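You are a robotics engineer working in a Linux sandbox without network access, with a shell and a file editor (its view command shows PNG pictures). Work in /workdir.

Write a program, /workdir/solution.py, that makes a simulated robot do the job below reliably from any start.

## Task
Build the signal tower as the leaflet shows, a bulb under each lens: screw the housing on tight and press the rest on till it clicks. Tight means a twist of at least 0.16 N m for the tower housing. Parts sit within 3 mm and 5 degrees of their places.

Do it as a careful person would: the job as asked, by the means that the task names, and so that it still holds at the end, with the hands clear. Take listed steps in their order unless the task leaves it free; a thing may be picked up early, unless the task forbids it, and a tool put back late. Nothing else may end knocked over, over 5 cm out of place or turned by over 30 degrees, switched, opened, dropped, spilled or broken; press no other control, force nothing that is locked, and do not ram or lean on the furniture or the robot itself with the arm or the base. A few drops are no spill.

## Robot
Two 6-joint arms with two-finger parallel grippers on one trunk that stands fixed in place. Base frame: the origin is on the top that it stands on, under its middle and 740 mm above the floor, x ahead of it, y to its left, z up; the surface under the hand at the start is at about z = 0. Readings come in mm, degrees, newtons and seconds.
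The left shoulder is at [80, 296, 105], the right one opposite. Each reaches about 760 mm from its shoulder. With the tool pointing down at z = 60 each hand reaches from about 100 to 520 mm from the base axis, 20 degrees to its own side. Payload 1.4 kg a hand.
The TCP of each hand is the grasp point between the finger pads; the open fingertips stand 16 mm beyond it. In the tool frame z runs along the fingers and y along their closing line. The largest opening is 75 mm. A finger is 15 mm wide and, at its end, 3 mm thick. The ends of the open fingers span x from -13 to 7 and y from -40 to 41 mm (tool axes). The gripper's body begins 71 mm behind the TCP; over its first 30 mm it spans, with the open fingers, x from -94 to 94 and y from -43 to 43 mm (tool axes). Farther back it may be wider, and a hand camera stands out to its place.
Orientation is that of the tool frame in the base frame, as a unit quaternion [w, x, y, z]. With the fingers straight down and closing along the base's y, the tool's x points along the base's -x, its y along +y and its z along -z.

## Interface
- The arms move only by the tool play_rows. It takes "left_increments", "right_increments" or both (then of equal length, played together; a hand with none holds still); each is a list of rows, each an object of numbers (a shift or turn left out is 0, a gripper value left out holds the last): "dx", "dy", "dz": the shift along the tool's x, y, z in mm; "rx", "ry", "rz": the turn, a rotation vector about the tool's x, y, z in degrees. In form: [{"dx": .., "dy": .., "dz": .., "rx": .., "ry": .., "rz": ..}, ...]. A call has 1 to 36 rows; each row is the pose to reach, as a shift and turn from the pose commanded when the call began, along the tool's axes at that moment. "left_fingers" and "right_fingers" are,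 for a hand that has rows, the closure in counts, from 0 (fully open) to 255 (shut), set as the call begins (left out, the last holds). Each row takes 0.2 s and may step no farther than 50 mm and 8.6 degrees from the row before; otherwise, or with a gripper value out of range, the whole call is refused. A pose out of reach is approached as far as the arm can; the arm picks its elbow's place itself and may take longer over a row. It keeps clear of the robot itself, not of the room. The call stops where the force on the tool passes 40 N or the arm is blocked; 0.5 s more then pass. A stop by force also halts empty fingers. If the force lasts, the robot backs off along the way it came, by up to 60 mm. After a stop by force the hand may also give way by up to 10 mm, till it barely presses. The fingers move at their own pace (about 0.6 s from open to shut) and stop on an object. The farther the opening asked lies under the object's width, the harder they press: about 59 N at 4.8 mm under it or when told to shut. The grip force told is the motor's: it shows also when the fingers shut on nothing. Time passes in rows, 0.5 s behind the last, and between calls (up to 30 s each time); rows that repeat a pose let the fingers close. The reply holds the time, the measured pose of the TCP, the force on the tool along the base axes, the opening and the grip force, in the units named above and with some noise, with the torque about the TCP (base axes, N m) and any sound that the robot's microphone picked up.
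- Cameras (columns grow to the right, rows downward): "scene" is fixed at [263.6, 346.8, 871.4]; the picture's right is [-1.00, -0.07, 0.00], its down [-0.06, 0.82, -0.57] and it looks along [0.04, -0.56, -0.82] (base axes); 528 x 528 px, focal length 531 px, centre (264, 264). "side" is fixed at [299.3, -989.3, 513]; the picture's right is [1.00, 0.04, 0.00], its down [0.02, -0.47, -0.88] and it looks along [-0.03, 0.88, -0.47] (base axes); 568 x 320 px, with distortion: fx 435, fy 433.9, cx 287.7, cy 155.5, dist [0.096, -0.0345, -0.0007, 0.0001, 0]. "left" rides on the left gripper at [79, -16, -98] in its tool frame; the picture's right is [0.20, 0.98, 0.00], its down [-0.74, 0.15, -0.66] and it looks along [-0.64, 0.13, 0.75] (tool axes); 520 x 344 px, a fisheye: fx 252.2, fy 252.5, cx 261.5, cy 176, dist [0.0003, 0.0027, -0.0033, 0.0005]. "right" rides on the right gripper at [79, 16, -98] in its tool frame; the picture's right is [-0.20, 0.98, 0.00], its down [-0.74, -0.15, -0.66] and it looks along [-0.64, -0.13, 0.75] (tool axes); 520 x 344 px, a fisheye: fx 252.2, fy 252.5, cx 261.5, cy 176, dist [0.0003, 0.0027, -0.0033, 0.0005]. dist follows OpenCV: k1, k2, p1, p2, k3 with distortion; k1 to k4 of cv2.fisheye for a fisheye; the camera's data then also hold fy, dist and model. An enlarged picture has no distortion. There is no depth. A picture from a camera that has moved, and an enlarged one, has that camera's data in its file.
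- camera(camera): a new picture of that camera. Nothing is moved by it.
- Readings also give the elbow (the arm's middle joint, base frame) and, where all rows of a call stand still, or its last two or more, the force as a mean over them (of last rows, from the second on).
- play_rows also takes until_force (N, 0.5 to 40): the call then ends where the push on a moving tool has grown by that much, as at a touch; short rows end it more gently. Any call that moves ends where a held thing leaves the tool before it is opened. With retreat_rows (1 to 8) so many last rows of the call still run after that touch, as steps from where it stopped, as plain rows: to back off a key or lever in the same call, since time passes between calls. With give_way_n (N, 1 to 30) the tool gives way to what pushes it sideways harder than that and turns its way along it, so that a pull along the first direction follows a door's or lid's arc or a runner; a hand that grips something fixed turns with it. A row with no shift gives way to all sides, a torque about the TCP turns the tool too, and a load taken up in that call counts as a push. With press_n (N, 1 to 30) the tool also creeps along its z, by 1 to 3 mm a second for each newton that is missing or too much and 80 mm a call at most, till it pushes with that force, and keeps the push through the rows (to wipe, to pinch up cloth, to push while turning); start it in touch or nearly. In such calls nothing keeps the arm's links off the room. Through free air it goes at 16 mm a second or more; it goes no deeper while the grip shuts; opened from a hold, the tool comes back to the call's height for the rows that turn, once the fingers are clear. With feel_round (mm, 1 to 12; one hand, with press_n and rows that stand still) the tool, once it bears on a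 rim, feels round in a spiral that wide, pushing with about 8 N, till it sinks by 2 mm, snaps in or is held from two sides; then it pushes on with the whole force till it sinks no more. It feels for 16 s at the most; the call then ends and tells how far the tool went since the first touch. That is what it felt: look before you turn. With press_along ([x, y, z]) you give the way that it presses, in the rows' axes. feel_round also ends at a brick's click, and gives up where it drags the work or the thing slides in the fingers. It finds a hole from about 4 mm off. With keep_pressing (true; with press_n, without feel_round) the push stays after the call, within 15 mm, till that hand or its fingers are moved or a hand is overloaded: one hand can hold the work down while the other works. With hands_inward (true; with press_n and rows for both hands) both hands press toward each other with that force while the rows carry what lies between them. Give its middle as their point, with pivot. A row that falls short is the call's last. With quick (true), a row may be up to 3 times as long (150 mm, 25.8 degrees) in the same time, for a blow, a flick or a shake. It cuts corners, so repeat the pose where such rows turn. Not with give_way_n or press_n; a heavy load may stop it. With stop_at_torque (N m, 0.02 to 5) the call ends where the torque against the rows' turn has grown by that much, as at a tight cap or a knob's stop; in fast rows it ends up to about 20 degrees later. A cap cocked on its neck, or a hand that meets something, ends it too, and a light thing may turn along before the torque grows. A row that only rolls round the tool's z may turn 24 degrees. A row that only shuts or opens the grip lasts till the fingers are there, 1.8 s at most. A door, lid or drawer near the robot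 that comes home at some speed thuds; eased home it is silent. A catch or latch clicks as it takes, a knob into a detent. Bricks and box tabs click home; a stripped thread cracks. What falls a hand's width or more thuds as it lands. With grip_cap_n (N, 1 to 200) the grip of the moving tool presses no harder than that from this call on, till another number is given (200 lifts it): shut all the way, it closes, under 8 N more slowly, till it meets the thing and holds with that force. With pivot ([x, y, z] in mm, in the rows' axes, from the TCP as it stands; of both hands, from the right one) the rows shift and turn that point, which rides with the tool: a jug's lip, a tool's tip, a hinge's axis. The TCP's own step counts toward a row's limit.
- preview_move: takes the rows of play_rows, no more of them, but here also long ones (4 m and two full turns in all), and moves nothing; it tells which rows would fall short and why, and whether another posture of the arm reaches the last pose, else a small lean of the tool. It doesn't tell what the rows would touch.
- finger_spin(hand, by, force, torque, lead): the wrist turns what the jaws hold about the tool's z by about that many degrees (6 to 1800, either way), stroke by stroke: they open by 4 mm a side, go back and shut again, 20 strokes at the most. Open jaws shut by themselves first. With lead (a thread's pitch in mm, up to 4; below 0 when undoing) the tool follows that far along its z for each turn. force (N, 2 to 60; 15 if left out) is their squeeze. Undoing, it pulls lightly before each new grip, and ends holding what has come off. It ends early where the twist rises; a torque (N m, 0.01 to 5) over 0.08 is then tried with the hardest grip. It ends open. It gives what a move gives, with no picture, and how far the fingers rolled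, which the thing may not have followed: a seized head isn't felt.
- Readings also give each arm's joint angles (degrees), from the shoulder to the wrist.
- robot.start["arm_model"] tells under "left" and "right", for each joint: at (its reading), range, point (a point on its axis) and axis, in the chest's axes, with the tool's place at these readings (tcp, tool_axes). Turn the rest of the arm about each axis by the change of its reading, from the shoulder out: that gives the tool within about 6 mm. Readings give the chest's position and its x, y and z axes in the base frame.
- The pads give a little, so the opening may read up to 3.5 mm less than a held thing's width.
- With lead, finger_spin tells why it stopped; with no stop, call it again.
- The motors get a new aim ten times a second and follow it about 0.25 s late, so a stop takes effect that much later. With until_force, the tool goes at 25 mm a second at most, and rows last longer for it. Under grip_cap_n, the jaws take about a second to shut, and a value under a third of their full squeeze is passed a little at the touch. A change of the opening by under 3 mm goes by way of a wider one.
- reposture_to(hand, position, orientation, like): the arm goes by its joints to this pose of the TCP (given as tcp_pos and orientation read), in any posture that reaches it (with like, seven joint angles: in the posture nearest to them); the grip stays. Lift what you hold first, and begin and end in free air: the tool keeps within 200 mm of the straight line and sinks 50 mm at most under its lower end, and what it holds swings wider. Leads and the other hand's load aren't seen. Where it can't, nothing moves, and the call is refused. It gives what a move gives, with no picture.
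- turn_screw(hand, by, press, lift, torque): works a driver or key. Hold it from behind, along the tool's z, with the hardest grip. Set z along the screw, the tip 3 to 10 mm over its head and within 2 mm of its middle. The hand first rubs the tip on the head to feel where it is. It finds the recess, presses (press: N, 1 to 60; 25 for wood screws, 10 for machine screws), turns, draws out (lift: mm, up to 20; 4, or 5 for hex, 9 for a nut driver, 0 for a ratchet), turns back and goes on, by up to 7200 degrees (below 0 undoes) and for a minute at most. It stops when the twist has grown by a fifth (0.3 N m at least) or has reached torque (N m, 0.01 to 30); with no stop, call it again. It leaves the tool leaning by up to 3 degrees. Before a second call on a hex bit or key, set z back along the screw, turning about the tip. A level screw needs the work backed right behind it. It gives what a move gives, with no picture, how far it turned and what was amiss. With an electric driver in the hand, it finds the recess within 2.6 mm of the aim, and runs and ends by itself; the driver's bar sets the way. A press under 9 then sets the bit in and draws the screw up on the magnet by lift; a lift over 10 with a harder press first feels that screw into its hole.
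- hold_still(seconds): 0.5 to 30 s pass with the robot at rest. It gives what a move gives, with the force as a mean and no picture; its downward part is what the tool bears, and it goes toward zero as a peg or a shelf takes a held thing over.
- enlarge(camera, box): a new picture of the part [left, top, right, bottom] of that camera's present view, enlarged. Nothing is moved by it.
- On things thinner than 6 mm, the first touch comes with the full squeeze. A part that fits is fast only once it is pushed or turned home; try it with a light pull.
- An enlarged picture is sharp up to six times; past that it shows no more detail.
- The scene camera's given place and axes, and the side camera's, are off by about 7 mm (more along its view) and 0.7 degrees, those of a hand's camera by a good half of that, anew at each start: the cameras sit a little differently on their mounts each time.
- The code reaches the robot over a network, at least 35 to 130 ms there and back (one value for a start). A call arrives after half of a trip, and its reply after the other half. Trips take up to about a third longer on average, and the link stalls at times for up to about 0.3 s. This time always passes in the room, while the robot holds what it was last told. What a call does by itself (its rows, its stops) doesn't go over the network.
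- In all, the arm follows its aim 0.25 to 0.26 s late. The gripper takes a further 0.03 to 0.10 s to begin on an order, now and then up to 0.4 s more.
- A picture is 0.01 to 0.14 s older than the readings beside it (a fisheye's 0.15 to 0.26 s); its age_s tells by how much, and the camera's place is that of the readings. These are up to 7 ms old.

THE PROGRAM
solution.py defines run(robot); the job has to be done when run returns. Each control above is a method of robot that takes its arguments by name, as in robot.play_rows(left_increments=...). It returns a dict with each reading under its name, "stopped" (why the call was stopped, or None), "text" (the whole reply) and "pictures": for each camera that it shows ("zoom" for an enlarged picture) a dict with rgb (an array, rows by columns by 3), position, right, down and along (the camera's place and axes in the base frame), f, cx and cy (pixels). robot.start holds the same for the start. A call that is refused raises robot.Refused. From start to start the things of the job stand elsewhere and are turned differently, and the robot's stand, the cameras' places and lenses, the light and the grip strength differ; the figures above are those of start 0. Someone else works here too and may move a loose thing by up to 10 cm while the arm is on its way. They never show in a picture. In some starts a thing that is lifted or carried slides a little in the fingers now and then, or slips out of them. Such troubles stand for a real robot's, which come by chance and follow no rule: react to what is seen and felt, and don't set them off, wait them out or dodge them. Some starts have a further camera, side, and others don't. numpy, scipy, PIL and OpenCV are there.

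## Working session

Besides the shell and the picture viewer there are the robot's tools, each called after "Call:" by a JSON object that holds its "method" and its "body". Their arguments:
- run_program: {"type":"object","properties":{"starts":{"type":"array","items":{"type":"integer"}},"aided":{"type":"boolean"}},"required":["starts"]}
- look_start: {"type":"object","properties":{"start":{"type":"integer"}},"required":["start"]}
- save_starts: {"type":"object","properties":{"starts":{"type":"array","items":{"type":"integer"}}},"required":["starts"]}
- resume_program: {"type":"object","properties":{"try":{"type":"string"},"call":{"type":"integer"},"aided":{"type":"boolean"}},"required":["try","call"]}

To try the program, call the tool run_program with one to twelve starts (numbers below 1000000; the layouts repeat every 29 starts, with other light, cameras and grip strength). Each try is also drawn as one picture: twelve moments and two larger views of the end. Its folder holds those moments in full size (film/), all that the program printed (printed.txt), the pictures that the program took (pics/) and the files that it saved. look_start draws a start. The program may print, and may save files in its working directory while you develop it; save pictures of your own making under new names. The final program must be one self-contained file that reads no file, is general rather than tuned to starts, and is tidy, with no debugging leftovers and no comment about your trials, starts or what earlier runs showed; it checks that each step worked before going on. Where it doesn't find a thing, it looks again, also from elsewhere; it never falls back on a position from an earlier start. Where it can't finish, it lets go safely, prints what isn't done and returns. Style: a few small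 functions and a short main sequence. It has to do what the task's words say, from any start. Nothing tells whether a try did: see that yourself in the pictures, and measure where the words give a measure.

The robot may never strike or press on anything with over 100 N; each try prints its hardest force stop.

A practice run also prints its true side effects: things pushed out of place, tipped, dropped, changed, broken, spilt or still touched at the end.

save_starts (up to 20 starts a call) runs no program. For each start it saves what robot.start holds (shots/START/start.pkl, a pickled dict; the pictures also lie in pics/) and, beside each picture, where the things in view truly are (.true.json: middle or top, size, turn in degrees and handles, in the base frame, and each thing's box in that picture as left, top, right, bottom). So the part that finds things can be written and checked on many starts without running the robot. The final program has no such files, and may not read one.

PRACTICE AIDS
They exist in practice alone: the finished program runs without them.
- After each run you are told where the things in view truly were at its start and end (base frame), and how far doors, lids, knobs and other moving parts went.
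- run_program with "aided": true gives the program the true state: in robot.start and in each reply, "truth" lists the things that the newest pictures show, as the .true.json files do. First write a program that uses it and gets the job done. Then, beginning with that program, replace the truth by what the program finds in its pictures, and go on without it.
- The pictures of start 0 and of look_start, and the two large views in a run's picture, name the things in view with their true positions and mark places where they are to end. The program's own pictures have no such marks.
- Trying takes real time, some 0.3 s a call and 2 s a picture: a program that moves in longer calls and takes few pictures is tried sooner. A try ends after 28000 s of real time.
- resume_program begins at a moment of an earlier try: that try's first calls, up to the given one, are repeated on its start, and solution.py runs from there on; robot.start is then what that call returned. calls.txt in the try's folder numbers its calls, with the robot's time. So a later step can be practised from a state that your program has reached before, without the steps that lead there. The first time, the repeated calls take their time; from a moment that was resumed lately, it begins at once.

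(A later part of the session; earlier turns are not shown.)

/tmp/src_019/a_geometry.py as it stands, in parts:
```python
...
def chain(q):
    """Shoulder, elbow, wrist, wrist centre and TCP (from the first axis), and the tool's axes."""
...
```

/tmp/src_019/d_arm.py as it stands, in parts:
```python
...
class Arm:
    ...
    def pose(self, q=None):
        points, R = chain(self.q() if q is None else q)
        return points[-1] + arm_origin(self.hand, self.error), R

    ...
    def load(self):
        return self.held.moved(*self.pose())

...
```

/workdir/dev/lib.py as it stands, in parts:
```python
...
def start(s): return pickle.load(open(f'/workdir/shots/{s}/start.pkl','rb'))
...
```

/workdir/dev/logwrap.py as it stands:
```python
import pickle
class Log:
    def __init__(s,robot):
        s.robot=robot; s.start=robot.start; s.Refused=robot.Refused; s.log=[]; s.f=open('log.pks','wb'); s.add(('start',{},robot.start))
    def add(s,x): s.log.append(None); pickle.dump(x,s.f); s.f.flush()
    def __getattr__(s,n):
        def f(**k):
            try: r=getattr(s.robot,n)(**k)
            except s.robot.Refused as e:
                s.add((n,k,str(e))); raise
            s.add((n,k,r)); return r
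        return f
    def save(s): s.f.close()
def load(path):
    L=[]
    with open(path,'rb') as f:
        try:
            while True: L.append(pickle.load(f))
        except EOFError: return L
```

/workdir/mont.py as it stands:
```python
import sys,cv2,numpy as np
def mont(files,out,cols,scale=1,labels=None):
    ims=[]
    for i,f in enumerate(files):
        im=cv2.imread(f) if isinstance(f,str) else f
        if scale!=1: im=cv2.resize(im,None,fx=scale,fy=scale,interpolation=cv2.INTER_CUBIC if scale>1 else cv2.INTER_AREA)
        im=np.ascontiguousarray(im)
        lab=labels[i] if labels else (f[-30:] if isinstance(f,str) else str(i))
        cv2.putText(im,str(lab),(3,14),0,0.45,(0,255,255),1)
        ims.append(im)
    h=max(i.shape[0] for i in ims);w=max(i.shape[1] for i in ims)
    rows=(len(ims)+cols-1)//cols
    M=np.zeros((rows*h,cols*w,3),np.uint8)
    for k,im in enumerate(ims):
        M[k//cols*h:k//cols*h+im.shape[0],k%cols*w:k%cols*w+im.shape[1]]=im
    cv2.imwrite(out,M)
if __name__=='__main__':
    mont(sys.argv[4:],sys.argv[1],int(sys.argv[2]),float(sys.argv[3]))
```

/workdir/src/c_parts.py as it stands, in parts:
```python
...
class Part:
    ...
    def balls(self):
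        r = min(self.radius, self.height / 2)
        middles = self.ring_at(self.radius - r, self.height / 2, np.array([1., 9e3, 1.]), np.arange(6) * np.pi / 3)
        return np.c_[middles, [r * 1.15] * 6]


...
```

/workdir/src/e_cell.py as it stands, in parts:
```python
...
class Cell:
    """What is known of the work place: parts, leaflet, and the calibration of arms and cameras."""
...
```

```bash
cd /workdir/dev; cat > t38.py <<'E'
from lib import *
O=pickle.load(open('../runs/022_start6/prev.pkl','rb'))
class Rb: start=start(6)
cell=Cell(Rb); arm=cell.arms[0]
print(Counter(t[:60] for q,c,t in O))
for i,(q,c,t) in enumerate(O):
    if 'short' in t and c>-3:
        tcp,R=arm.pose(q); m,r=arm.balls(q,72)
        rad=np.linalg.norm((m-SHOULDER['left'])[:,:2],axis=1)
        print(i,round(c),np.degrees(q).round(),'tcp r',round(np.linalg.norm((tcp-SHOULDER['left'])[:2])),'cam',round(rad[16]),round(m[16,2]),t[t.index('row'):][:90].replace("the arm would meet the robot's body","B"))
ok=[(round(np.linalg.norm((arm.balls(q,72)[0][16]-SHOULDER['left'])[:2])),round(c)) for q,c,t in O[:260] if 'short' not in t]
print(sorted(ok)[:40])
print([(round(c),'short' in t) for q,c,t in O[260:] if c<12])
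E
python3 t38.py
```

```text
Counter({'left hand would fall short: row 2 (row 2: the arm would meet': 191, 'every row is in reach': 102, 'left hand would fall short: row 1, 2 (row 1: the arm would m': 65, 'left hand would fall short: row 1, 2 (row 1: joint 4 at its ': 53, 'left hand would fall short: row 1, 2 (row 1: joint 6 at its ': 3, 'left hand would fall short: row 1 (row 1: joint 4 at its end': 3, 'left hand would fall short: row 1, 2 (row 1: joint 4, 6 at i': 2, 'left hand would fall short: row 1 (row 1: the arm would meet': 1})
0 28 [-31. -32. 136.  72.  28. -81.] tcp r 142 cam 160 81 row 2 (row 2: B; short by 20.0 mm and 0.0 degrees; anoth
1 18 [  38.  -25.  134.   81.   34. -107.] tcp r 133 cam 179 65 row 1, 2 (row 1: joint 4 at its end (1 is at the shoulder); short by 29.0 mm and 23.0 degr
2 13 [-16. -28. 134.  74.   0. -59.] tcp r 122 cam 146 135 row 2 (row 2: B; short by 51.0 mm and 0.0 degrees; no cl
3 8 [-104.  -52.  142.   73.   23.  -52.] tcp r 112 cam 93 81 row 2 (row 2: B; short by 49.0 mm and 0.0 degrees; no cl
4 20 [-29. -28. 133.  80. -21. 103.] tcp r 131 cam 169 95 row 2 (row 2: B; short by 24.0 mm and 0.0 degrees; no cl
6 0 [-42. -56. 143.  76.  22. -51.] tcp r 104 cam 88 81 row 2 (row 2: B; short by 55.0 mm and 0.0 degrees; no cl
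7 3 [ -80.  -30.  142.   83.   46. -110.] tcp r 122 cam 133 33 row 1, 2 (row 1: joint 4 at its end (1 is at the shoulder); short by 8.0 mm and 3.0 degree
9 7 [ -63.  -28.  138.   82.   41. -107.] tcp r 125 cam 153 48 row 1, 2 (row 1: joint 4 at its end (1 is at the shoulder); short by 6.0 mm and 2.0 degree
10 1 [-81. -47. 140.  72. -17.  47.] tcp r 112 cam 67 95 row 2 (row 2: B; short by 46.0 mm and 0.0 degrees; no cl
11 10 [ 59. -33. 136.  77.   0.  79.] tcp r 123 cam 148 135 row 2 (row 2: B; short by 45.0 mm and 0.0 degrees; no cl
14 16 [-69. -36. 137.  74. -28.  80.] tcp r 129 cam 119 81 row 2 (row 2: B; short by 55.0 mm and 0.0 degrees; no cl
15 5 [ 38. -31. 135.  76.   0. -41.] tcp r 98 cam 105 135 row 1, 2 (row 1: B; short by 8.0 mm and 5.0 degrees; no 
16 29 [ 94. -20. 129.  71.   0. -51.] tcp r 142 cam 147 135 row 2 (row 2: B; short by 44.0 mm and 0.0 degrees; no cl
17 1 [-14. -37. 136.  79.  22. -88.] tcp r 115 cam 159 95 row 2 (row 2: B; short by 78.0 mm and 0.0 degrees; no cl
18 4 [ 26. -35. 137.  78.   0.  84.] tcp r 119 cam 152 135 row 2 (row 2: B; short by 71.0 mm and 0.0 degrees; no cl
19 -1 [ 21. -42. 138.  73. -10.  42.] tcp r 109 cam 65 109 row 2 (row 2: B; short by 49.0 mm and 0.0 degrees; no cl
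20 7 [ 66. -43. 140.  76. -27.  73.] tcp r 117 cam 100 81 row 2 (row 2: B; short by 68.0 mm and 0.0 degrees; no cl
22 15 [ -4. -32. 134.  74.  -7.  69.] tcp r 126 cam 128 122 row 2 (row 2: B; short by 45.0 mm and 0.0 degrees; no cl
28 14 [  5. -45. 141.  69. -24.  56.] tcp r 129 cam 80 81 row 2 (row 2: B; short by 42.0 mm and 0.0 degrees; anoth
29 0 [ 49. -36. 136.  76.  -7.  62.] tcp r 108 cam 108 122 row 1, 2 (row 1: B; short by 4.0 mm and 0.0 degrees; no 
30 -1 [ -41.  -31.  135.   85.   27. -109.] tcp r 111 cam 174 81 row 1, 2 (row 1: joint 4 at its end (1 is at the shoulder); short by 12.0 mm and 7.0 degre
31 2 [-50. -61. 148.  63.  31. -43.] tcp r 140 cam 77 48 row 2 (row 2: B; short by 63.0 mm and 0.0 degrees; no cl
32 13 [  -4.  -28.  134.   81.   27. -104.] tcp r 127 cam 181 81 row 2 (row 2: B; short by 45.0 mm and 0.0 degrees; no cl
35 17 [ 34. -49. 145.  70.  40. -68.] tcp r 135 cam 106 48 row 2 (row 2: B; short by 38.0 mm and 0.0 degrees; no cl
36 14 [ 62. -35. 136.  74.   6. -46.] tcp r 111 cam 111 122 row 2 (row 2: B; short by 50.0 mm and 0.0 degrees; no cl
38 9 [ 21. -35. 137.  77. -28.  87.] tcp r 123 cam 128 81 row 2 (row 2: B; short by 66.0 mm and 0.0 degrees; no cl
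40 29 [-78. -26. 132.  69.   6. -44.] tcp r 140 cam 124 122 row 2 (row 2: B; short by 35.0 mm and 0.0 degrees; no cl
42 4 [-90. -38. 136.  76. -14.  70.] tcp r 115 cam 116 109 row 1, 2 (row 1: B; short by 77.0 mm and 53.0 degrees; n
43 13 [ 62. -30. 135.  76.   0. -33.] tcp r 97 cam 89 135 row 1, 2 (row 1: B; short by 5.0 mm and 3.0 degrees; no 
45 -1 [ -93.  -28.  138.   85.   40. -113.] tcp r 117 cam 153 48 row 1, 2 (row 1: joint 4 at its end (1 is at the shoulder); short by 16.0 mm and 4.0 degre
46 -1 [  96.  -36.  136.   82.    8. -104.] tcp r 118 cam 192 122 row 1, 2 (row 1: joint 4 at its end (1 is at the shoulder); short by 133.0 mm and 92.0 deg
47 13 [-36. -35. 135.  74.  14. -71.] tcp r 124 cam 151 109 row 2 (row 2: B; short by 55.0 mm and 0.0 degrees; no cl
49 0 [ 68. -44. 139.  76.  12. -52.] tcp r 100 cam 108 109 row 2 (row 2: B; short by 80.0 mm and 0.0 degrees; no cl
52 -1 [ 52. -49. 142.  69. -22.  48.] tcp r 124 cam 65 81 row 2 (row 2: B; short by 52.0 mm and 0.0 degrees; no cl
55 22 [ 99. -25. 132.  73.   0. -28.] tcp r 113 cam 88 135 row 2 (row 2: B; short by 43.0 mm and 0.0 degrees; no cl
61 26 [-20. -32. 135.  72. -22.  77.] tcp r 139 cam 133 95 row 2 (row 2: B; short by 29.0 mm and 0.0 degrees; anoth
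63 17 [-65. -33. 135.  74. -14.  75.] tcp r 129 cam 132 109 row 2 (row 2: B; short by 45.0 mm and 0.0 degrees; no cl
65 22 [103. -26. 132.  73.   0. -58.] tcp r 129 cam 149 135 row 2 (row 2: B; short by 44.0 mm and 0.0 degrees; no cl
67 1 [ 23. -52. 143.  78. -34.  72.] tcp r 110 cam 78 65 row 2 (row 2: B; short by 71.0 mm and 0.0 degrees; no cl
68 2 [-16. -36. 136.  81.  -8.  97.] tcp r 118 cam 164 122 row 2 (row 2: B; short by 76.0 mm and 0.0 degrees; no cl
71 -1 [ 67. -36. 136.  82.  -8. 105.] tcp r 119 cam 173 122 row 2 (row 2: B; short by 70.0 mm and 0.0 degrees; no cl
73 4 [ 44. -45. 139.  75. -20.  62.] tcp r 109 cam 89 95 row 2 (row 2: B; short by 74.0 mm and 0.0 degrees; no cl
75 4 [ -3. -34. 143.  83. -47. 106.] tcp r 121 cam 98 33 row 1, 2 (row 1: joint 4 at its end (1 is at the shoulder); short by 20.0 mm and 14.0 degr
76 16 [-23. -47. 142.  73. -33.  70.] tcp r 124 cam 85 65 row 2 (row 2: B; short by 56.0 mm and 0.0 degrees; no cl
79 7 [ 67. -26. 137.  83. -40. 112.] tcp r 125 cam 135 48 row 1, 2 (row 1: joint 4 at its end (1 is at the shoulder); short by 8.0 mm and 4.0 degree
81 19 [-116.  -37.  141.   74.   42.  -88.] tcp r 135 cam 135 48 row 2 (row 2: B; short by 53.0 mm and 0.0 degrees; no cl
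82 18 [-70. -31. 134.  77. -15.  92.] tcp r 131 cam 161 109 row 2 (row 2: B; short by 45.0 mm and 0.0 degrees; no cl
84 18 [ 30. -27. 133.  74.   0.  57.] tcp r 125 cam 116 135 row 2 (row 2: B; short by 32.0 mm and 0.0 degrees; no cl
85 10 [134. -46. 146.  72. -48.  80.] tcp r 137 cam 77 33 row 1, 2 (row 1: B; short by 118.0 mm and 33.0 degrees; 
86 17 [-37. -43. 140.  72.  26. -66.] tcp r 125 cam 123 81 row 2 (row 2: B; short by 48.0 mm and 0.0 degrees; no cl
88 1 [ 88. -32. 135.  77.   0. -47.] tcp r 100 cam 116 135 row 1, 2 (row 1: B; short by 47.0 mm and 33.0 degrees; n
89 29 [-71. -27. 132.  74. -15.  87.] tcp r 145 cam 164 109 row 2 (row 2: B; short by 45.0 mm and 0.0 degrees; no cl
91 11 [ -70.  -30.  133.   81.   14. -108.] tcp r 127 cam 201 109 row 1, 2 (row 1: joint 4 at its end (1 is at the shoulder); short by 7.0 mm and 2.0 degree
96 13 [ 52. -36. 136.  74.  14. -64.] tcp r 121 cam 139 109 row 2 (row 2: B; short by 55.0 mm and 0.0 degrees; no cl
97 6 [-74. -34. 135.  76.  -8.  73.] tcp r 118 cam 131 122 row 2 (row 2: B; short by 60.0 mm and 0.0 degrees; no cl
99 3 [-43. -35. 136.  81. -15.  96.] tcp r 114 cam 155 109 row 1, 2 (row 1: joint 4 at its end (1 is at the shoulder); short by 6.0 mm and 6.0 degree
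100 21 [ 30. -32. 134.  72.  -6.  49.] tcp r 121 cam 92 122 row 2 (row 2: B; short by 40.0 mm and 0.0 degrees; no cl
102 9 [123. -49. 145.  68. -39.  65.] tcp r 138 cam 75 48 row 1, 2 (row 1: B; short by 102.0 mm and 27.0 degrees; 
103 2 [-53. -48. 140.  76. -19.  57.] tcp r 103 cam 78 95 row 2 (row 2: B; short by 79.0 mm and 0.0 degrees; no cl
104 29 [ 65. -34. 135.  70.  12. -51.] tcp r 131 cam 123 109 row 2 (row 2: B; short by 44.0 mm and 0.0 degrees; no cl
106 17 [ 94. -29. 133.  81. -21. 104.] tcp r 128 cam 168 95 row 2 (row 2: B; short by 48.0 mm and 0.0 degrees; no cl
107 15 [ 74. -44. 140.  68.  15. -40.] tcp r 125 cam 91 95 row 2 (row 2: B; short by 44.0 mm and 0.0 degrees; no cl
110 16 [ -7. -31. 134.  75.   8. -75.] tcp r 128 cam 167 122 row 2 (row 2: B; short by 45.0 mm and 0.0 degrees; no cl
112 0 [-40. -49. 140.  77.  19. -58.] tcp r 101 cam 106 95 row 2 (row 2: B; short by 77.0 mm and 0.0 degrees; no cl
114 8 [ 40. -36. 139.  78.  35. -92.] tcp r 124 cam 147 65 row 2 (row 2: B; short by 65.0 mm and 0.0 degrees; no cl
115 28 [-75. -22. 131.  72.   0. -29.] tcp r 122 cam 94 135 row 2 (row 2: B; short by 46.0 mm and 0.0 degrees; no cl
118 8 [ 53. -30. 134.  75.   0. -48.] tcp r 109 cam 122 135 row 2 (row 2: B; short by 82.0 mm and 0.0 degrees; no cl
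119 7 [ 14. -36. 136.  75.  -6.  50.] tcp r 107 cam 86 122 row 2 (row 2: B; short by 80.0 mm and 0.0 degrees; no cl
124 13 [-86. -51. 146.  71.  40. -68.] tcp r 130 cam 101 48 row 2 (row 2: B; short by 51.0 mm and 0.0 degrees; no cl
125 2 [-91. -36. 136.  76.  -7.  59.] tcp r 109 cam 104 122 row 1, 2 (row 1: B; short by 66.0 mm and 46.0 degrees; n
126 14 [-15. -35. 136.  74.  -6.  47.] tcp r 112 cam 82 122 row 2 (row 2: B; short by 65.0 mm and 0.0 degrees; no cl
128 10 [ 48. -34. 135.  74.   7. -60.] tcp r 118 cam 139 122 row 2 (row 2: B; short by 59.0 mm and 0.0 degrees; no cl
134 29 [ 83. -22. 131.  72.   0. -53.] tcp r 137 cam 147 135 row 2 (row 2: B; short by 43.0 mm and 0.0 degrees; no cl
135 3 [-66. -36. 136.  78.  15. -81.] tcp r 117 cam 160 109 row 2 (row 2: B; short by 75.0 mm and 0.0 degrees; no cl
137 6 [ 76. -38. 137.  75.  -6.  45.] tcp r 102 cam 76 122 row 1, 2 (row 1: B; short by 18.0 mm and 3.0 degrees; no
139 24 [-80. -37. 137.  71.  20. -64.] tcp r 133 cam 137 95 row 2 (row 2: B; short by 31.0 mm and 0.0 degrees; no cl
140 11 [  5. -29. 134.  75.   0. -65.] tcp r 123 cam 157 135 row 2 (row 2: B; short by 51.0 mm and 0.0 degrees; no cl
142 29 [ 66. -24. 132.  73.   0.  73.] tcp r 146 cam 155 135 row 2 (row 2: B; short by 45.0 mm and 0.0 degrees; no cl
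144 -2 [  8. -47. 139.  77.  11. -48.] tcp r 94 cam 99 109 row 2 (row 2: B; short by 90.0 mm and 1.0 degrees; no cl
146 6 [ 16. -41. 139.  62.  10. -25.] tcp r 140 cam 72 95 row 2 (row 2: B; short by 24.0 mm and 0.0 degrees; no cl
148 -2 [  15.  -29.  136.   86.   33. -113.] tcp r 113 cam 168 65 row 1, 2 (row 1: joint 4 at its end (1 is at the shoulder); short by 35.0 mm and 31.0 degr
149 19 [ 41. -26. 133.  74.   0. -57.] tcp r 127 cam 147 135 row 2 (row 2: B; short by 32.0 mm and 0.0 degrees; no cl
151 22 [ 78. -30. 136.  76. -35.  94.] tcp r 138 cam 136 65 row 2 (row 2: B; short by 38.0 mm and 0.0 degrees; no cl
152 6 [ 81. -43. 139.  75. -11.  48.] tcp r 103 cam 74 109 row 2 (row 2: B; short by 73.0 mm and 0.0 degrees; no cl
153 5 [ 83. -36. 136.  78. -22.  85.] tcp r 119 cam 131 95 row 2 (row 2: B; short by 67.0 mm and 0.0 degrees; no cl
154 6 [ 13. -32. 135.  82. -22. 102.] tcp r 118 cam 158 95 row 1, 2 (row 1: joint 4 at its end (1 is at the shoulder); short by 4.0 mm and 4.0 degree
156 28 [ 90. -26. 133.  77. -28.  98.] tcp r 142 cam 161 81 row 2 (row 2: B; short by 35.0 mm and 0.0 degrees; no cl
157 -3 [-80. -41. 139.  79.  28. -84.] tcp r 111 cam 139 81 row 2 (row 2: B; short by 82.0 mm and 0.0 degrees; no cl
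158 29 [ 55. -25. 132.  73.   0.  78.] tcp r 147 cam 163 135 row 2 (row 2: B; short by 27.0 mm and 0.0 degrees; no cl
159 13 [-30. -45. 139.  73. -18.  56.] tcp r 115 cam 82 95 row 2 (row 2: B; short by 60.0 mm and 0.0 degrees; no cl
161 3 [-54. -46. 140.  76.  20. -61.] tcp r 108 cam 115 95 row 2 (row 2: B; short by 75.0 mm and 0.0 degrees; no cl
163 29 [-51. -26. 133.  73.   0. -78.] tcp r 143 cam 187 135 row 2 (row 2: B; short by 46.0 mm and 0.0 degrees; no cl
165 29 [  87.  -26.  132.   76.    8. -104.] tcp r 150 cam 218 122 row 1, 2 (row 1: joint 4 at its end (1 is at the shoulder); short by 131.0 mm and 96.0 deg
168 0 [-74. -50. 142.  71. -22.  51.] tcp r 119 cam 66 81 row 2 (row 2: B; short by 55.0 mm and 0.0 degrees; no cl
169 9 [ 24. -24. 136.  84. -39. 114.] tcp r 126 cam 141 48 row 1, 2 (row 1: joint 4 at its end (1 is at the shoulder); short by 9.0 mm and 9.0 degree
170 2 [-77. -32. 135.  76.   0.  48.] tcp r 103 cam 90 135 row 1, 2 (row 1: B; short by 28.0 mm and 21.0 degrees; n
172 7 [ 39. -49. 141.  73.  16. -46.] tcp r 108 cam 92 95 row 2 (row 2: B; short by 46.0 mm and 0.0 degrees; no cl
173 12 [-24. -28. 140.  80. -47. 107.] tcp r 131 cam 113 33 row 1, 2 (row 1: joint 4 at its end (1 is at the shoulder); short by 36.0 mm and 24.0 degr
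177 1 [-107.  -58.  145.   75.   30.  -56.] tcp r 113 cam 87 65 row 2 (row 2: B; short by 57.0 mm and 0.0 degrees; no cl
178 8 [  49.  -31.  134.   82.   21. -104.] tcp r 119 cam 183 95 row 1, 2 (row 1: joint 4 at its end (1 is at the shoulder); short by 32.0 mm and 28.0 degr
182 6 [ -8. -39. 140.  78.  35. -87.] tcp r 120 cam 136 65 row 2 (row 2: B; short by 70.0 mm and 0.0 degrees; no cl
183 20 [ 54. -29. 134.  78. -28.  97.] tcp r 135 cam 152 81 row 2 (row 2: B; short by 29.0 mm and 0.0 degrees; anoth
185 14 [ -64.  -28.  135.   80.   34. -103.] tcp r 130 cam 170 65 row 2 (row 2: B; short by 55.0 mm and 0.0 degrees; no cl
186 19 [ 56. -38. 137.  72. -20.  66.] tcp r 128 cam 107 95 row 2 (row 2: B; short by 48.0 mm and 0.0 degrees; no cl
187 9 [ 58. -36. 136.  75.   6. -47.] tcp r 107 cam 111 122 row 2 (row 2: B; short by 66.0 mm and 0.0 degrees; no cl
189 5 [ 75. -49. 142.  63.  15. -31.] tcp r 136 cam 73 81 row 2 (row 2: B; short by 33.0 mm and 0.0 degrees; no cl
192 13 [-39. -35. 135.  74.  14. -71.] tcp r 125 cam 151 109 row 2 (row 2: B; short by 55.0 mm and 0.0 degrees; no cl
193 14 [-34. -32. 134.  74.  -7.  63.] tcp r 124 cam 118 122 row 2 (row 2: B; short by 51.0 mm and 0.0 degrees; no cl
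194 -1 [ 48. -40. 140.  81.  35. -91.] tcp r 114 cam 136 65 row 1, 2 (row 1: joint 4 at its end (1 is at the shoulder); short by 54.0 mm and 36.0 degr
195 27 [ 74. -28. 133.  72.   7. -63.] tcp r 136 cam 155 122 row 2 (row 2: B; short by 44.0 mm and 0.0 degrees; no cl
196 18 [ 65. -30. 134.  75.   0.  78.] tcp r 132 cam 152 135 row 2 (row 2: B; short by 45.0 mm and 0.0 degrees; no cl
199 13 [-67. -36. 139.  76.  35. -89.] tcp r 129 cam 146 65 row 2 (row 2: B; short by 59.0 mm and 0.0 degrees; no cl
200 24 [ 50. -29. 134.  75.  28. -91.] tcp r 140 cam 175 81 row 2 (row 2: B; short by 45.0 mm and 0.0 degrees; no cl
202 18 [ 18. -33. 135.  75.  22. -81.] tcp r 132 cam 162 95 row 2 (row 2: B; short by 41.0 mm and 0.0 degrees; no cl
203 8 [-83. -42. 138.  72.   9. -39.] tcp r 108 cam 89 109 row 2 (row 2: B; short by 47.0 mm and 0.0 degrees; no cl
205 22 [-22. -30. 133.  75.  -8.  83.] tcp r 135 cam 157 122 row 2 (row 2: B; short by 17.0 mm and 0.0 degrees; anoth
207 17 [ 79. -34. 135.  73.   6. -45.] tcp r 113 cam 110 122 row 2 (row 2: B; short by 44.0 mm and 0.0 degrees; no cl
210 1 [-62. -32. 135.  76.   0. -60.] tcp r 110 cam 141 135 row 1, 2 (row 1: B; short by 55.0 mm and 0.0 degrees; no
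211 19 [ -15.  -29.  133.   79.   15. -103.] tcp r 134 cam 201 109 row 2 (row 2: B; short by 18.0 mm and 0.0 degrees; no cl
212 29 [-72. -26. 133.  75. -28.  93.] tcp r 147 cam 157 81 row 2 (row 2: B; short by 47.0 mm and 0.0 degrees; no cl
214 0 [-115.  -47.  144.   81.   42.  -87.] tcp r 114 cam 109 48 row 2 (row 2: B; short by 86.0 mm and 0.0 degrees; no cl
216 23 [ 52. -31. 134.  74.  22. -83.] tcp r 137 cam 169 95 row 2 (row 2: B; short by 43.0 mm and 0.0 degrees; no cl
219 5 [ 56. -30. 135.  75.   0. -25.] tcp r 94 cam 73 135 row 2 (row 2: B; short by 45.0 mm and 0.0 degrees; no cl
220 26 [-89. -28. 133.  76.  22. -94.] tcp r 139 cam 187 95 row 2 (row 2: B; short by 48.0 mm and 0.0 degrees; no cl
221 9 [ -68.  -23.  136.   84.   39. -115.] tcp r 127 cam 167 48 row 1, 2 (row 1: joint 4 at its end (1 is at the shoulder); short by 11.0 mm and 5.0 degre
224 -1 [-43. -57. 146.  64.  22. -35.] tcp r 135 cam 72 65 row 2 (row 2: B; short by 52.0 mm and 0.0 degrees; no cl
227 8 [-74. -39. 138.  75. -21.  72.] tcp r 119 cam 111 95 row 2 (row 2: B; short by 66.0 mm and 0.0 degrees; no cl
230 7 [-26. -45. 139.  75.  19. -60.] tcp r 111 cam 115 95 row 2 (row 2: B; short by 63.0 mm and 0.0 degrees; no cl
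233 12 [-64. -38. 137.  74.  13. -59.] tcp r 117 cam 127 109 row 2 (row 2: B; short by 62.0 mm and 0.0 degrees; no cl
234 4 [ 59. -31. 135.  76.   0.  50.] tcp r 107 cam 95 135 row 1, 2 (row 1: B; short by 32.0 mm and 1.0 degrees; no
237 13 [ 17. -34. 143.  73. -48.  91.] tcp r 143 cam 103 33 row 2 (row 2: B; short by 45.0 mm and 0.0 degrees; anoth
238 7 [ 35. -30. 135.  75.   0. -27.] tcp r 95 cam 77 135 row 2 (row 2: B; short by 10.0 mm and 0.0 degrees; no cl
240 -2 [  1. -43. 138.  77.  13. -58.] tcp r 101 cam 117 109 row 2 (row 2: B; short by 90.0 mm and 1.0 degrees; no cl
242 21 [-24. -27. 133.  74.   0. -39.] tcp r 112 cam 108 135 row 2 (row 2: B; short by 38.0 mm and 0.0 degrees; no cl
245 5 [-59. -40. 139.  77.  28. -79.] tcp r 118 cam 138 81 row 2 (row 2: B; short by 69.0 mm and 0.0 degrees; no cl
250 1 [ 46. -42. 138.  76.  13. -59.] tcp r 106 cam 121 109 row 2 (row 2: B; short by 78.0 mm and 0.0 degrees; no cl
251 15 [ 63. -28. 134.  74.   0. -64.] tcp r 125 cam 156 135 row 2 (row 2: B; short by 43.0 mm and 0.0 degrees; no cl
252 10 [-80. -42. 138.  73.  10. -40.] tcp r 108 cam 92 109 row 2 (row 2: B; short by 48.0 mm and 0.0 degrees; no cl
253 10 [ 40. -34. 135.  71.   4. -28.] tcp r 111 cam 77 122 row 2 (row 2: B; short by 8.0 mm and 0.0 degrees; no cle
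255 29 [ 17. -37. 137.  69. -19.  59.] tcp r 137 cam 100 95 row 2 (row 2: B; short by 15.0 mm and 0.0 degrees; anoth
257 16 [-22. -31. 134.  74.  -7.  66.] tcp r 126 cam 125 122 row 2 (row 2: B; short by 47.0 mm and 0.0 degrees; no cl
265 -1 [-97.  30.  73.  70.  -4.  33.] tcp r 389 cam 302 122 row 2 (row 2: B; short by 10.0 mm and 0.0 degrees; no cl
269 6 [-79.   1. 119.  28.  29. -37.] tcp r 344 cam 262 48 row 2 (row 2: B; short by 6.0 mm and 0.0 degrees; no cle
284 9 [-92.  31.  71.  69.  13. -58.] tcp r 414 cam 386 109 row 1, 2 (row 1: B; short by 109.0 mm and 8.0 degrees; a
286 8 [-91.  37.  62.  84. -15. 102.] tcp r 425 cam 445 109 row 1, 2 (row 1: joint 4, 6 at its end (1 is at the shoulder); short by 276.0 mm and 98.0 
291 -3 [ -88.   49.   42.   93.   22. -101.] tcp r 463 cam 508 95 row 1, 2 (row 1: joint 4 at its end (1 is at the shoulder); short by 49.0 mm and 3.0 degre
294 -2 [-99.  29.  77.  57. -14.  37.] tcp r 428 cam 330 95 row 1, 2 (row 1: B; short by 140.0 mm and 39.0 degrees; 
297 0 [-77.  24.  88.  83. -40. 112.] tcp r 328 cam 347 48 row 1, 2 (row 1: joint 4 at its end (1 is at the shoulder); short by 302.0 mm and 137.0 de
301 1 [-88. -12. 125.  45.  18. -38.] tcp r 257 cam 186 81 row 2 (row 2: B; short by 9.0 mm and 0.0 degrees; no cle
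305 5 [-77.  -5. 117.  77. -20. 114.] tcp r 214 cam 261 95 row 1, 2 (row 1: joint 4 at its end (1 is at the shoulder); short by 183.0 mm and 114.0 de
319 1 [-89.  42.  61.  63.  46. -71.] tcp r 491 cam 470 33 row 2 (row 2: B; short by 8.0 mm and 0.0 degrees; no cle
320 0 [-63. -40. 143.  44. -12.  18.] tcp r 192 cam 66 65 row 2 (row 2: B; short by 81.0 mm and 0.0 degrees; no cl
325 -3 [-83.  17. 101.  29.  26. -33.] tcp r 423 cam 334 48 row 2 (row 2: B; short by 13.0 mm and 0.0 degrees; no cl
329 -3 [-82.  18.  92.  70.   0. -81.] tcp r 336 cam 361 135 row 2 (row 2: B; short by 38.0 mm and 0.0 degrees; no cl
334 8 [-72.  61.  24.  69.  24. -40.] tcp r 578 cam 501 65 row 1 (row 1: the arm would meet the other arm; short by 13.0 mm and 1.0 degrees; another 
337 1 [ -93.   49.   44.   95.   34. -104.] tcp r 453 cam 496 65 row 1, 2 (row 1: joint 4 at its end (1 is at the shoulder); short by 54.0 mm and 5.0 degre
348 0 [-83.   2. 111.  54.   5. -19.] tcp r 279 cam 189 109 row 2 (row 2: B; short by 38.0 mm and 0.0 degrees; no cl
355 8 [-99. -39. 143.  42.   3.  -4.] tcp r 199 cam 74 65 row 2 (row 2: B; short by 73.0 mm and 0.0 degrees; no cl
358 0 [-86.  29.  77.  51. -17.  36.] tcp r 451 cam 347 81 row 2 (row 2: B; short by 10.0 mm and 0.0 degrees; no cl
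360 -2 [-98.  37.  62.  76.   7. -59.] tcp r 423 cam 401 122 row 1, 2 (row 1: B; short by 141.0 mm and 11.0 degrees; 
376 4 [ -96.   42.   54.   83.    0. -109.] tcp r 465 cam 519 135 row 1 (row 1: joint 4 at its end (1 is at the shoulder); short by 11.0 mm and 0.0 degrees;
378 4 [-86.   2. 112.  49.  13. -35.] tcp r 299 cam 227 95 row 2 (row 2: B; short by 20.0 mm and 0.0 degrees; no cl
380 9 [-90.  28.  81.  47.  26. -43.] tcp r 455 cam 386 65 row 2 (row 2: B; short by 38.0 mm and 0.0 degrees; no cl
384 8 [-82.  43.  52.  84.   0. -68.] tcp r 438 cam 438 135 row 1, 2 (row 1: joint 4 at its end (1 is at the shoulder); short by 17.0 mm and 1.0 degre
385 1 [-96.  44.  53.  87. -35.  98.] tcp r 444 cam 445 65 row 1, 2 (row 1: joint 4 at its end (1 is at the shoulder); short by 414.0 mm and 131.0 de
389 3 [-72.  10. 108.  63. -48.  92.] tcp r 299 cam 274 33 row 2 (row 2: B; short by 39.0 mm and 0.0 degrees; no cl
392 -3 [-97.  32.  72.  76.   0.  85.] tcp r 403 cam 397 135 row 1, 2 (row 1: joint 6 at its end (1 is at the shoulder); short by 267.0 mm and 105.0 de
393 -1 [-78.   9. 105.  46.  19. -41.] tcp r 347 cam 279 81 row 2 (row 2: B; short by 21.0 mm and 0.0 degrees; no cl
397 29 [-70.  52.  37.  84. -21.  72.] tcp r 494 cam 453 95 row 1 (row 1: joint 4 at its end (1 is at the shoulder); short by 11.0 mm and 3.0 degrees;
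405 -3 [-95.  -7. 125.  40.  37. -56.] tcp r 280 cam 234 48 row 2 (row 2: B; short by 29.0 mm and 0.0 degrees; no cl
406 15 [-84.  37.  63.  89. -20. 114.] tcp r 408 cam 447 95 row 1, 2 (row 1: joint 4 at its end (1 is at the shoulder); short by 294.0 mm and 109.0 de
411 -1 [-99. -30. 139.  37. -10.  15.] tcp r 224 cam 96 65 row 2 (row 2: B; short by 4.0 mm and 0.0 degrees; no cle
413 1 [-86.  43.  54.  75.  27. -72.] tcp r 473 cam 461 81 row 2 (row 2: B; short by 11.0 mm and 0.0 degrees; no cl
417 8 [-105.  -38.  150.   20.    5.   -4.] tcp r 241 cam 111 33 row 2 (row 2: B; short by 24.0 mm and 0.0 degrees; no cl
[(70, 4), (72, 6), (72, 6), (80, 14), (82, 13), (83, 17), (83, 17), (85, 11), (85, 19), (88, 22), (88, 22), (92, 26), (92, 26), (93, 24), (94, 28), (95, 25), (96, 29), (96, 29), (98, 24), (105, 29), (105, 29), (106, 29), (108, 29), (113, 29), (117, 28), (119, 29), (120, 29), (121, 29), (121, 29), (123, 29), (124, 29), (133, 29), (145, 29), (152, 29), (158, 22), (160, 29), (166, 28), (168, 28), (168, 29), (169, 29)]
[(-5, False), (-11, True), (-12, True), (-11, True), (1, False), (-1, True), (-4, True), (-1, False), (-14, True), (6, True), (9, False), (-7, True), (-8, False), (-10, True), (-15, False), (-3, True), (-7, False), (-12, True), (-11, False), (-13, True), (-8, False), (-14, True), (9, True), (-1, False), (8, True), (-15, True), (-4, False), (-8, True), (-3, True), (-7, True), (-14, True), (-2, True), (-6, False), (-3, False), (0, True), (-14, True), (-5, True), (-14, True), (1, True), (-13, True), (-6, True), (-6, True), (5, True), (-9, True), (-15, False), (-5, False), (-12, True), (5, False), (-14, True), (-1, False), (-10, True), (6, False), (-13, False), (-13, True), (-9, True), (-11, True), (1, True), (0, True), (-10, True), (-9, True), (-8, True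), (6, False), (-3, True), (-3, True), (3, False), (-6, True), (-3, True), (2, False), (-7, True), (-7, True), (-13, True), (8, True), (-3, True), (-8, True), (1, True), (-4, True), (5, False), (-4, True), (-11, True), (-13, True), (-3, True), (8, False), (4, False), (-10, True), (-8, True), (0, True), (-3, False), (-13, True), (5, False), (-13, True), (-9, True), (8, True), (-5, True), (-11, True), (0, True), (-13, True), (-2, True), (-8, False), (9, False), (6, False), (-6, True), (-9, True), (2, False), (-7, True), (5, False), (-5, False), (-3, False), (-5, False), (5, False), (-6, True), (-5, True), (4, True), (2, False), (4, True), (-7, False), (9, True), (0, False), (-6, True), (-13, True), (8, True), (1, True), (-4, False), (-12, True), (-8, True), (3, True), (-12, True), (-13, True), (-3, True), (-1, True), (-13, True), (-6, True), (-14, True), (-8, True), (-9, True), (0, False), (-3, True), (-13, True), (-7, False), (-3, True), (-7, True), (-13, True), (-5, True), (-4, True), (-1, True), (7, False), (1, True), (-15, True), (-3, False), (-2, False), (8, True), (5, False), (-4, True)]
```

```bash
cd /workdir/dev; cat > t39.py <<'E'
from lib import *
O=pickle.load(open('../runs/022_start6/prev.pkl','rb'))
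class Rb: start=start(6)
cell=Cell(Rb); arm=cell.arms[0]
for name,S,at in (('near',O[:260],SHOULDER['left']),('stand',O[260:],np.zeros(3))):
    D=[(q,c,'short' in t) for q,c,t in S if c>2.5 and ('every' in t or t.startswith("left hand would fall short: row 2 (row 2: the arm would meet the robot"))]
    q=np.array([d[0] for d in D]); y=np.array([d[2] for d in D]); print(name,len(y),y.sum())
    pts,R=chain(q); tcp=pts[-1]+SHOULDER['left']; res=[]
    for x in range(-100,101,10):
        for z in range(-170,20,10):
            for cx in range(-40,41,10):
                p=tcp+R@np.array([x,0,z]); r=np.linalg.norm((p-at)[:,:2]-[cx,0],axis=1)
                th=np.sort(r); err=[((r<t)!=y).sum() for t in th]; res.append((min(err),x,z,cx,round(th[np.argmin(err)])))
    print(sorted(res)[:6])
    if name=='near':
        print([(round(a),round(b)) for a,b in zip(np.degrees(q[~y,2]),np.degrees(q[~y,5])) if a>131])
        print('fail',np.percentile(np.degrees(q[y,2]),[0,10,50]))
E
python3 t39.py
```

```text
near 141 91
[(np.int64(12), -20, -20, -30, 163), (np.int64(13), -40, -30, -30, 169), (np.int64(13), -30, -30, -30, 165), (np.int64(13), -30, -30, -20, 158), (np.int64(13), -30, -20, -30, 167), (np.int64(13), -20, -20, -20, 156)]
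[(133, 88), (137, -46), (133, -99), (131, 42), (134, -98), (136, -36), (133, -78), (135, 71), (141, 65), (139, -54), (132, 106), (132, -103), (132, -105), (134, 43), (139, -30), (142, -63), (135, 50), (133, -85), (140, 58), (131, 79), (131, 75), (132, -50), (135, -30), (136, -65), (133, 60), (131, 107), (134, -34), (133, -103), (139, -41), (138, 65), (131, 58), (132, 91), (135, 44), (132, -70), (136, -33), (135, -24), (134, -46)]
fail [129.48 132.67 135.36]
stand 27 6
[(np.int64(3), -30, -80, -30, 125), (np.int64(3), -30, -80, -20, 117), (np.int64(3), -30, -80, -10, 108), (np.int64(3), -20, -70, -20, 115), (np.int64(3), -20, -70, -10, 107), (np.int64(3), -20, -60, -10, 102)]
```

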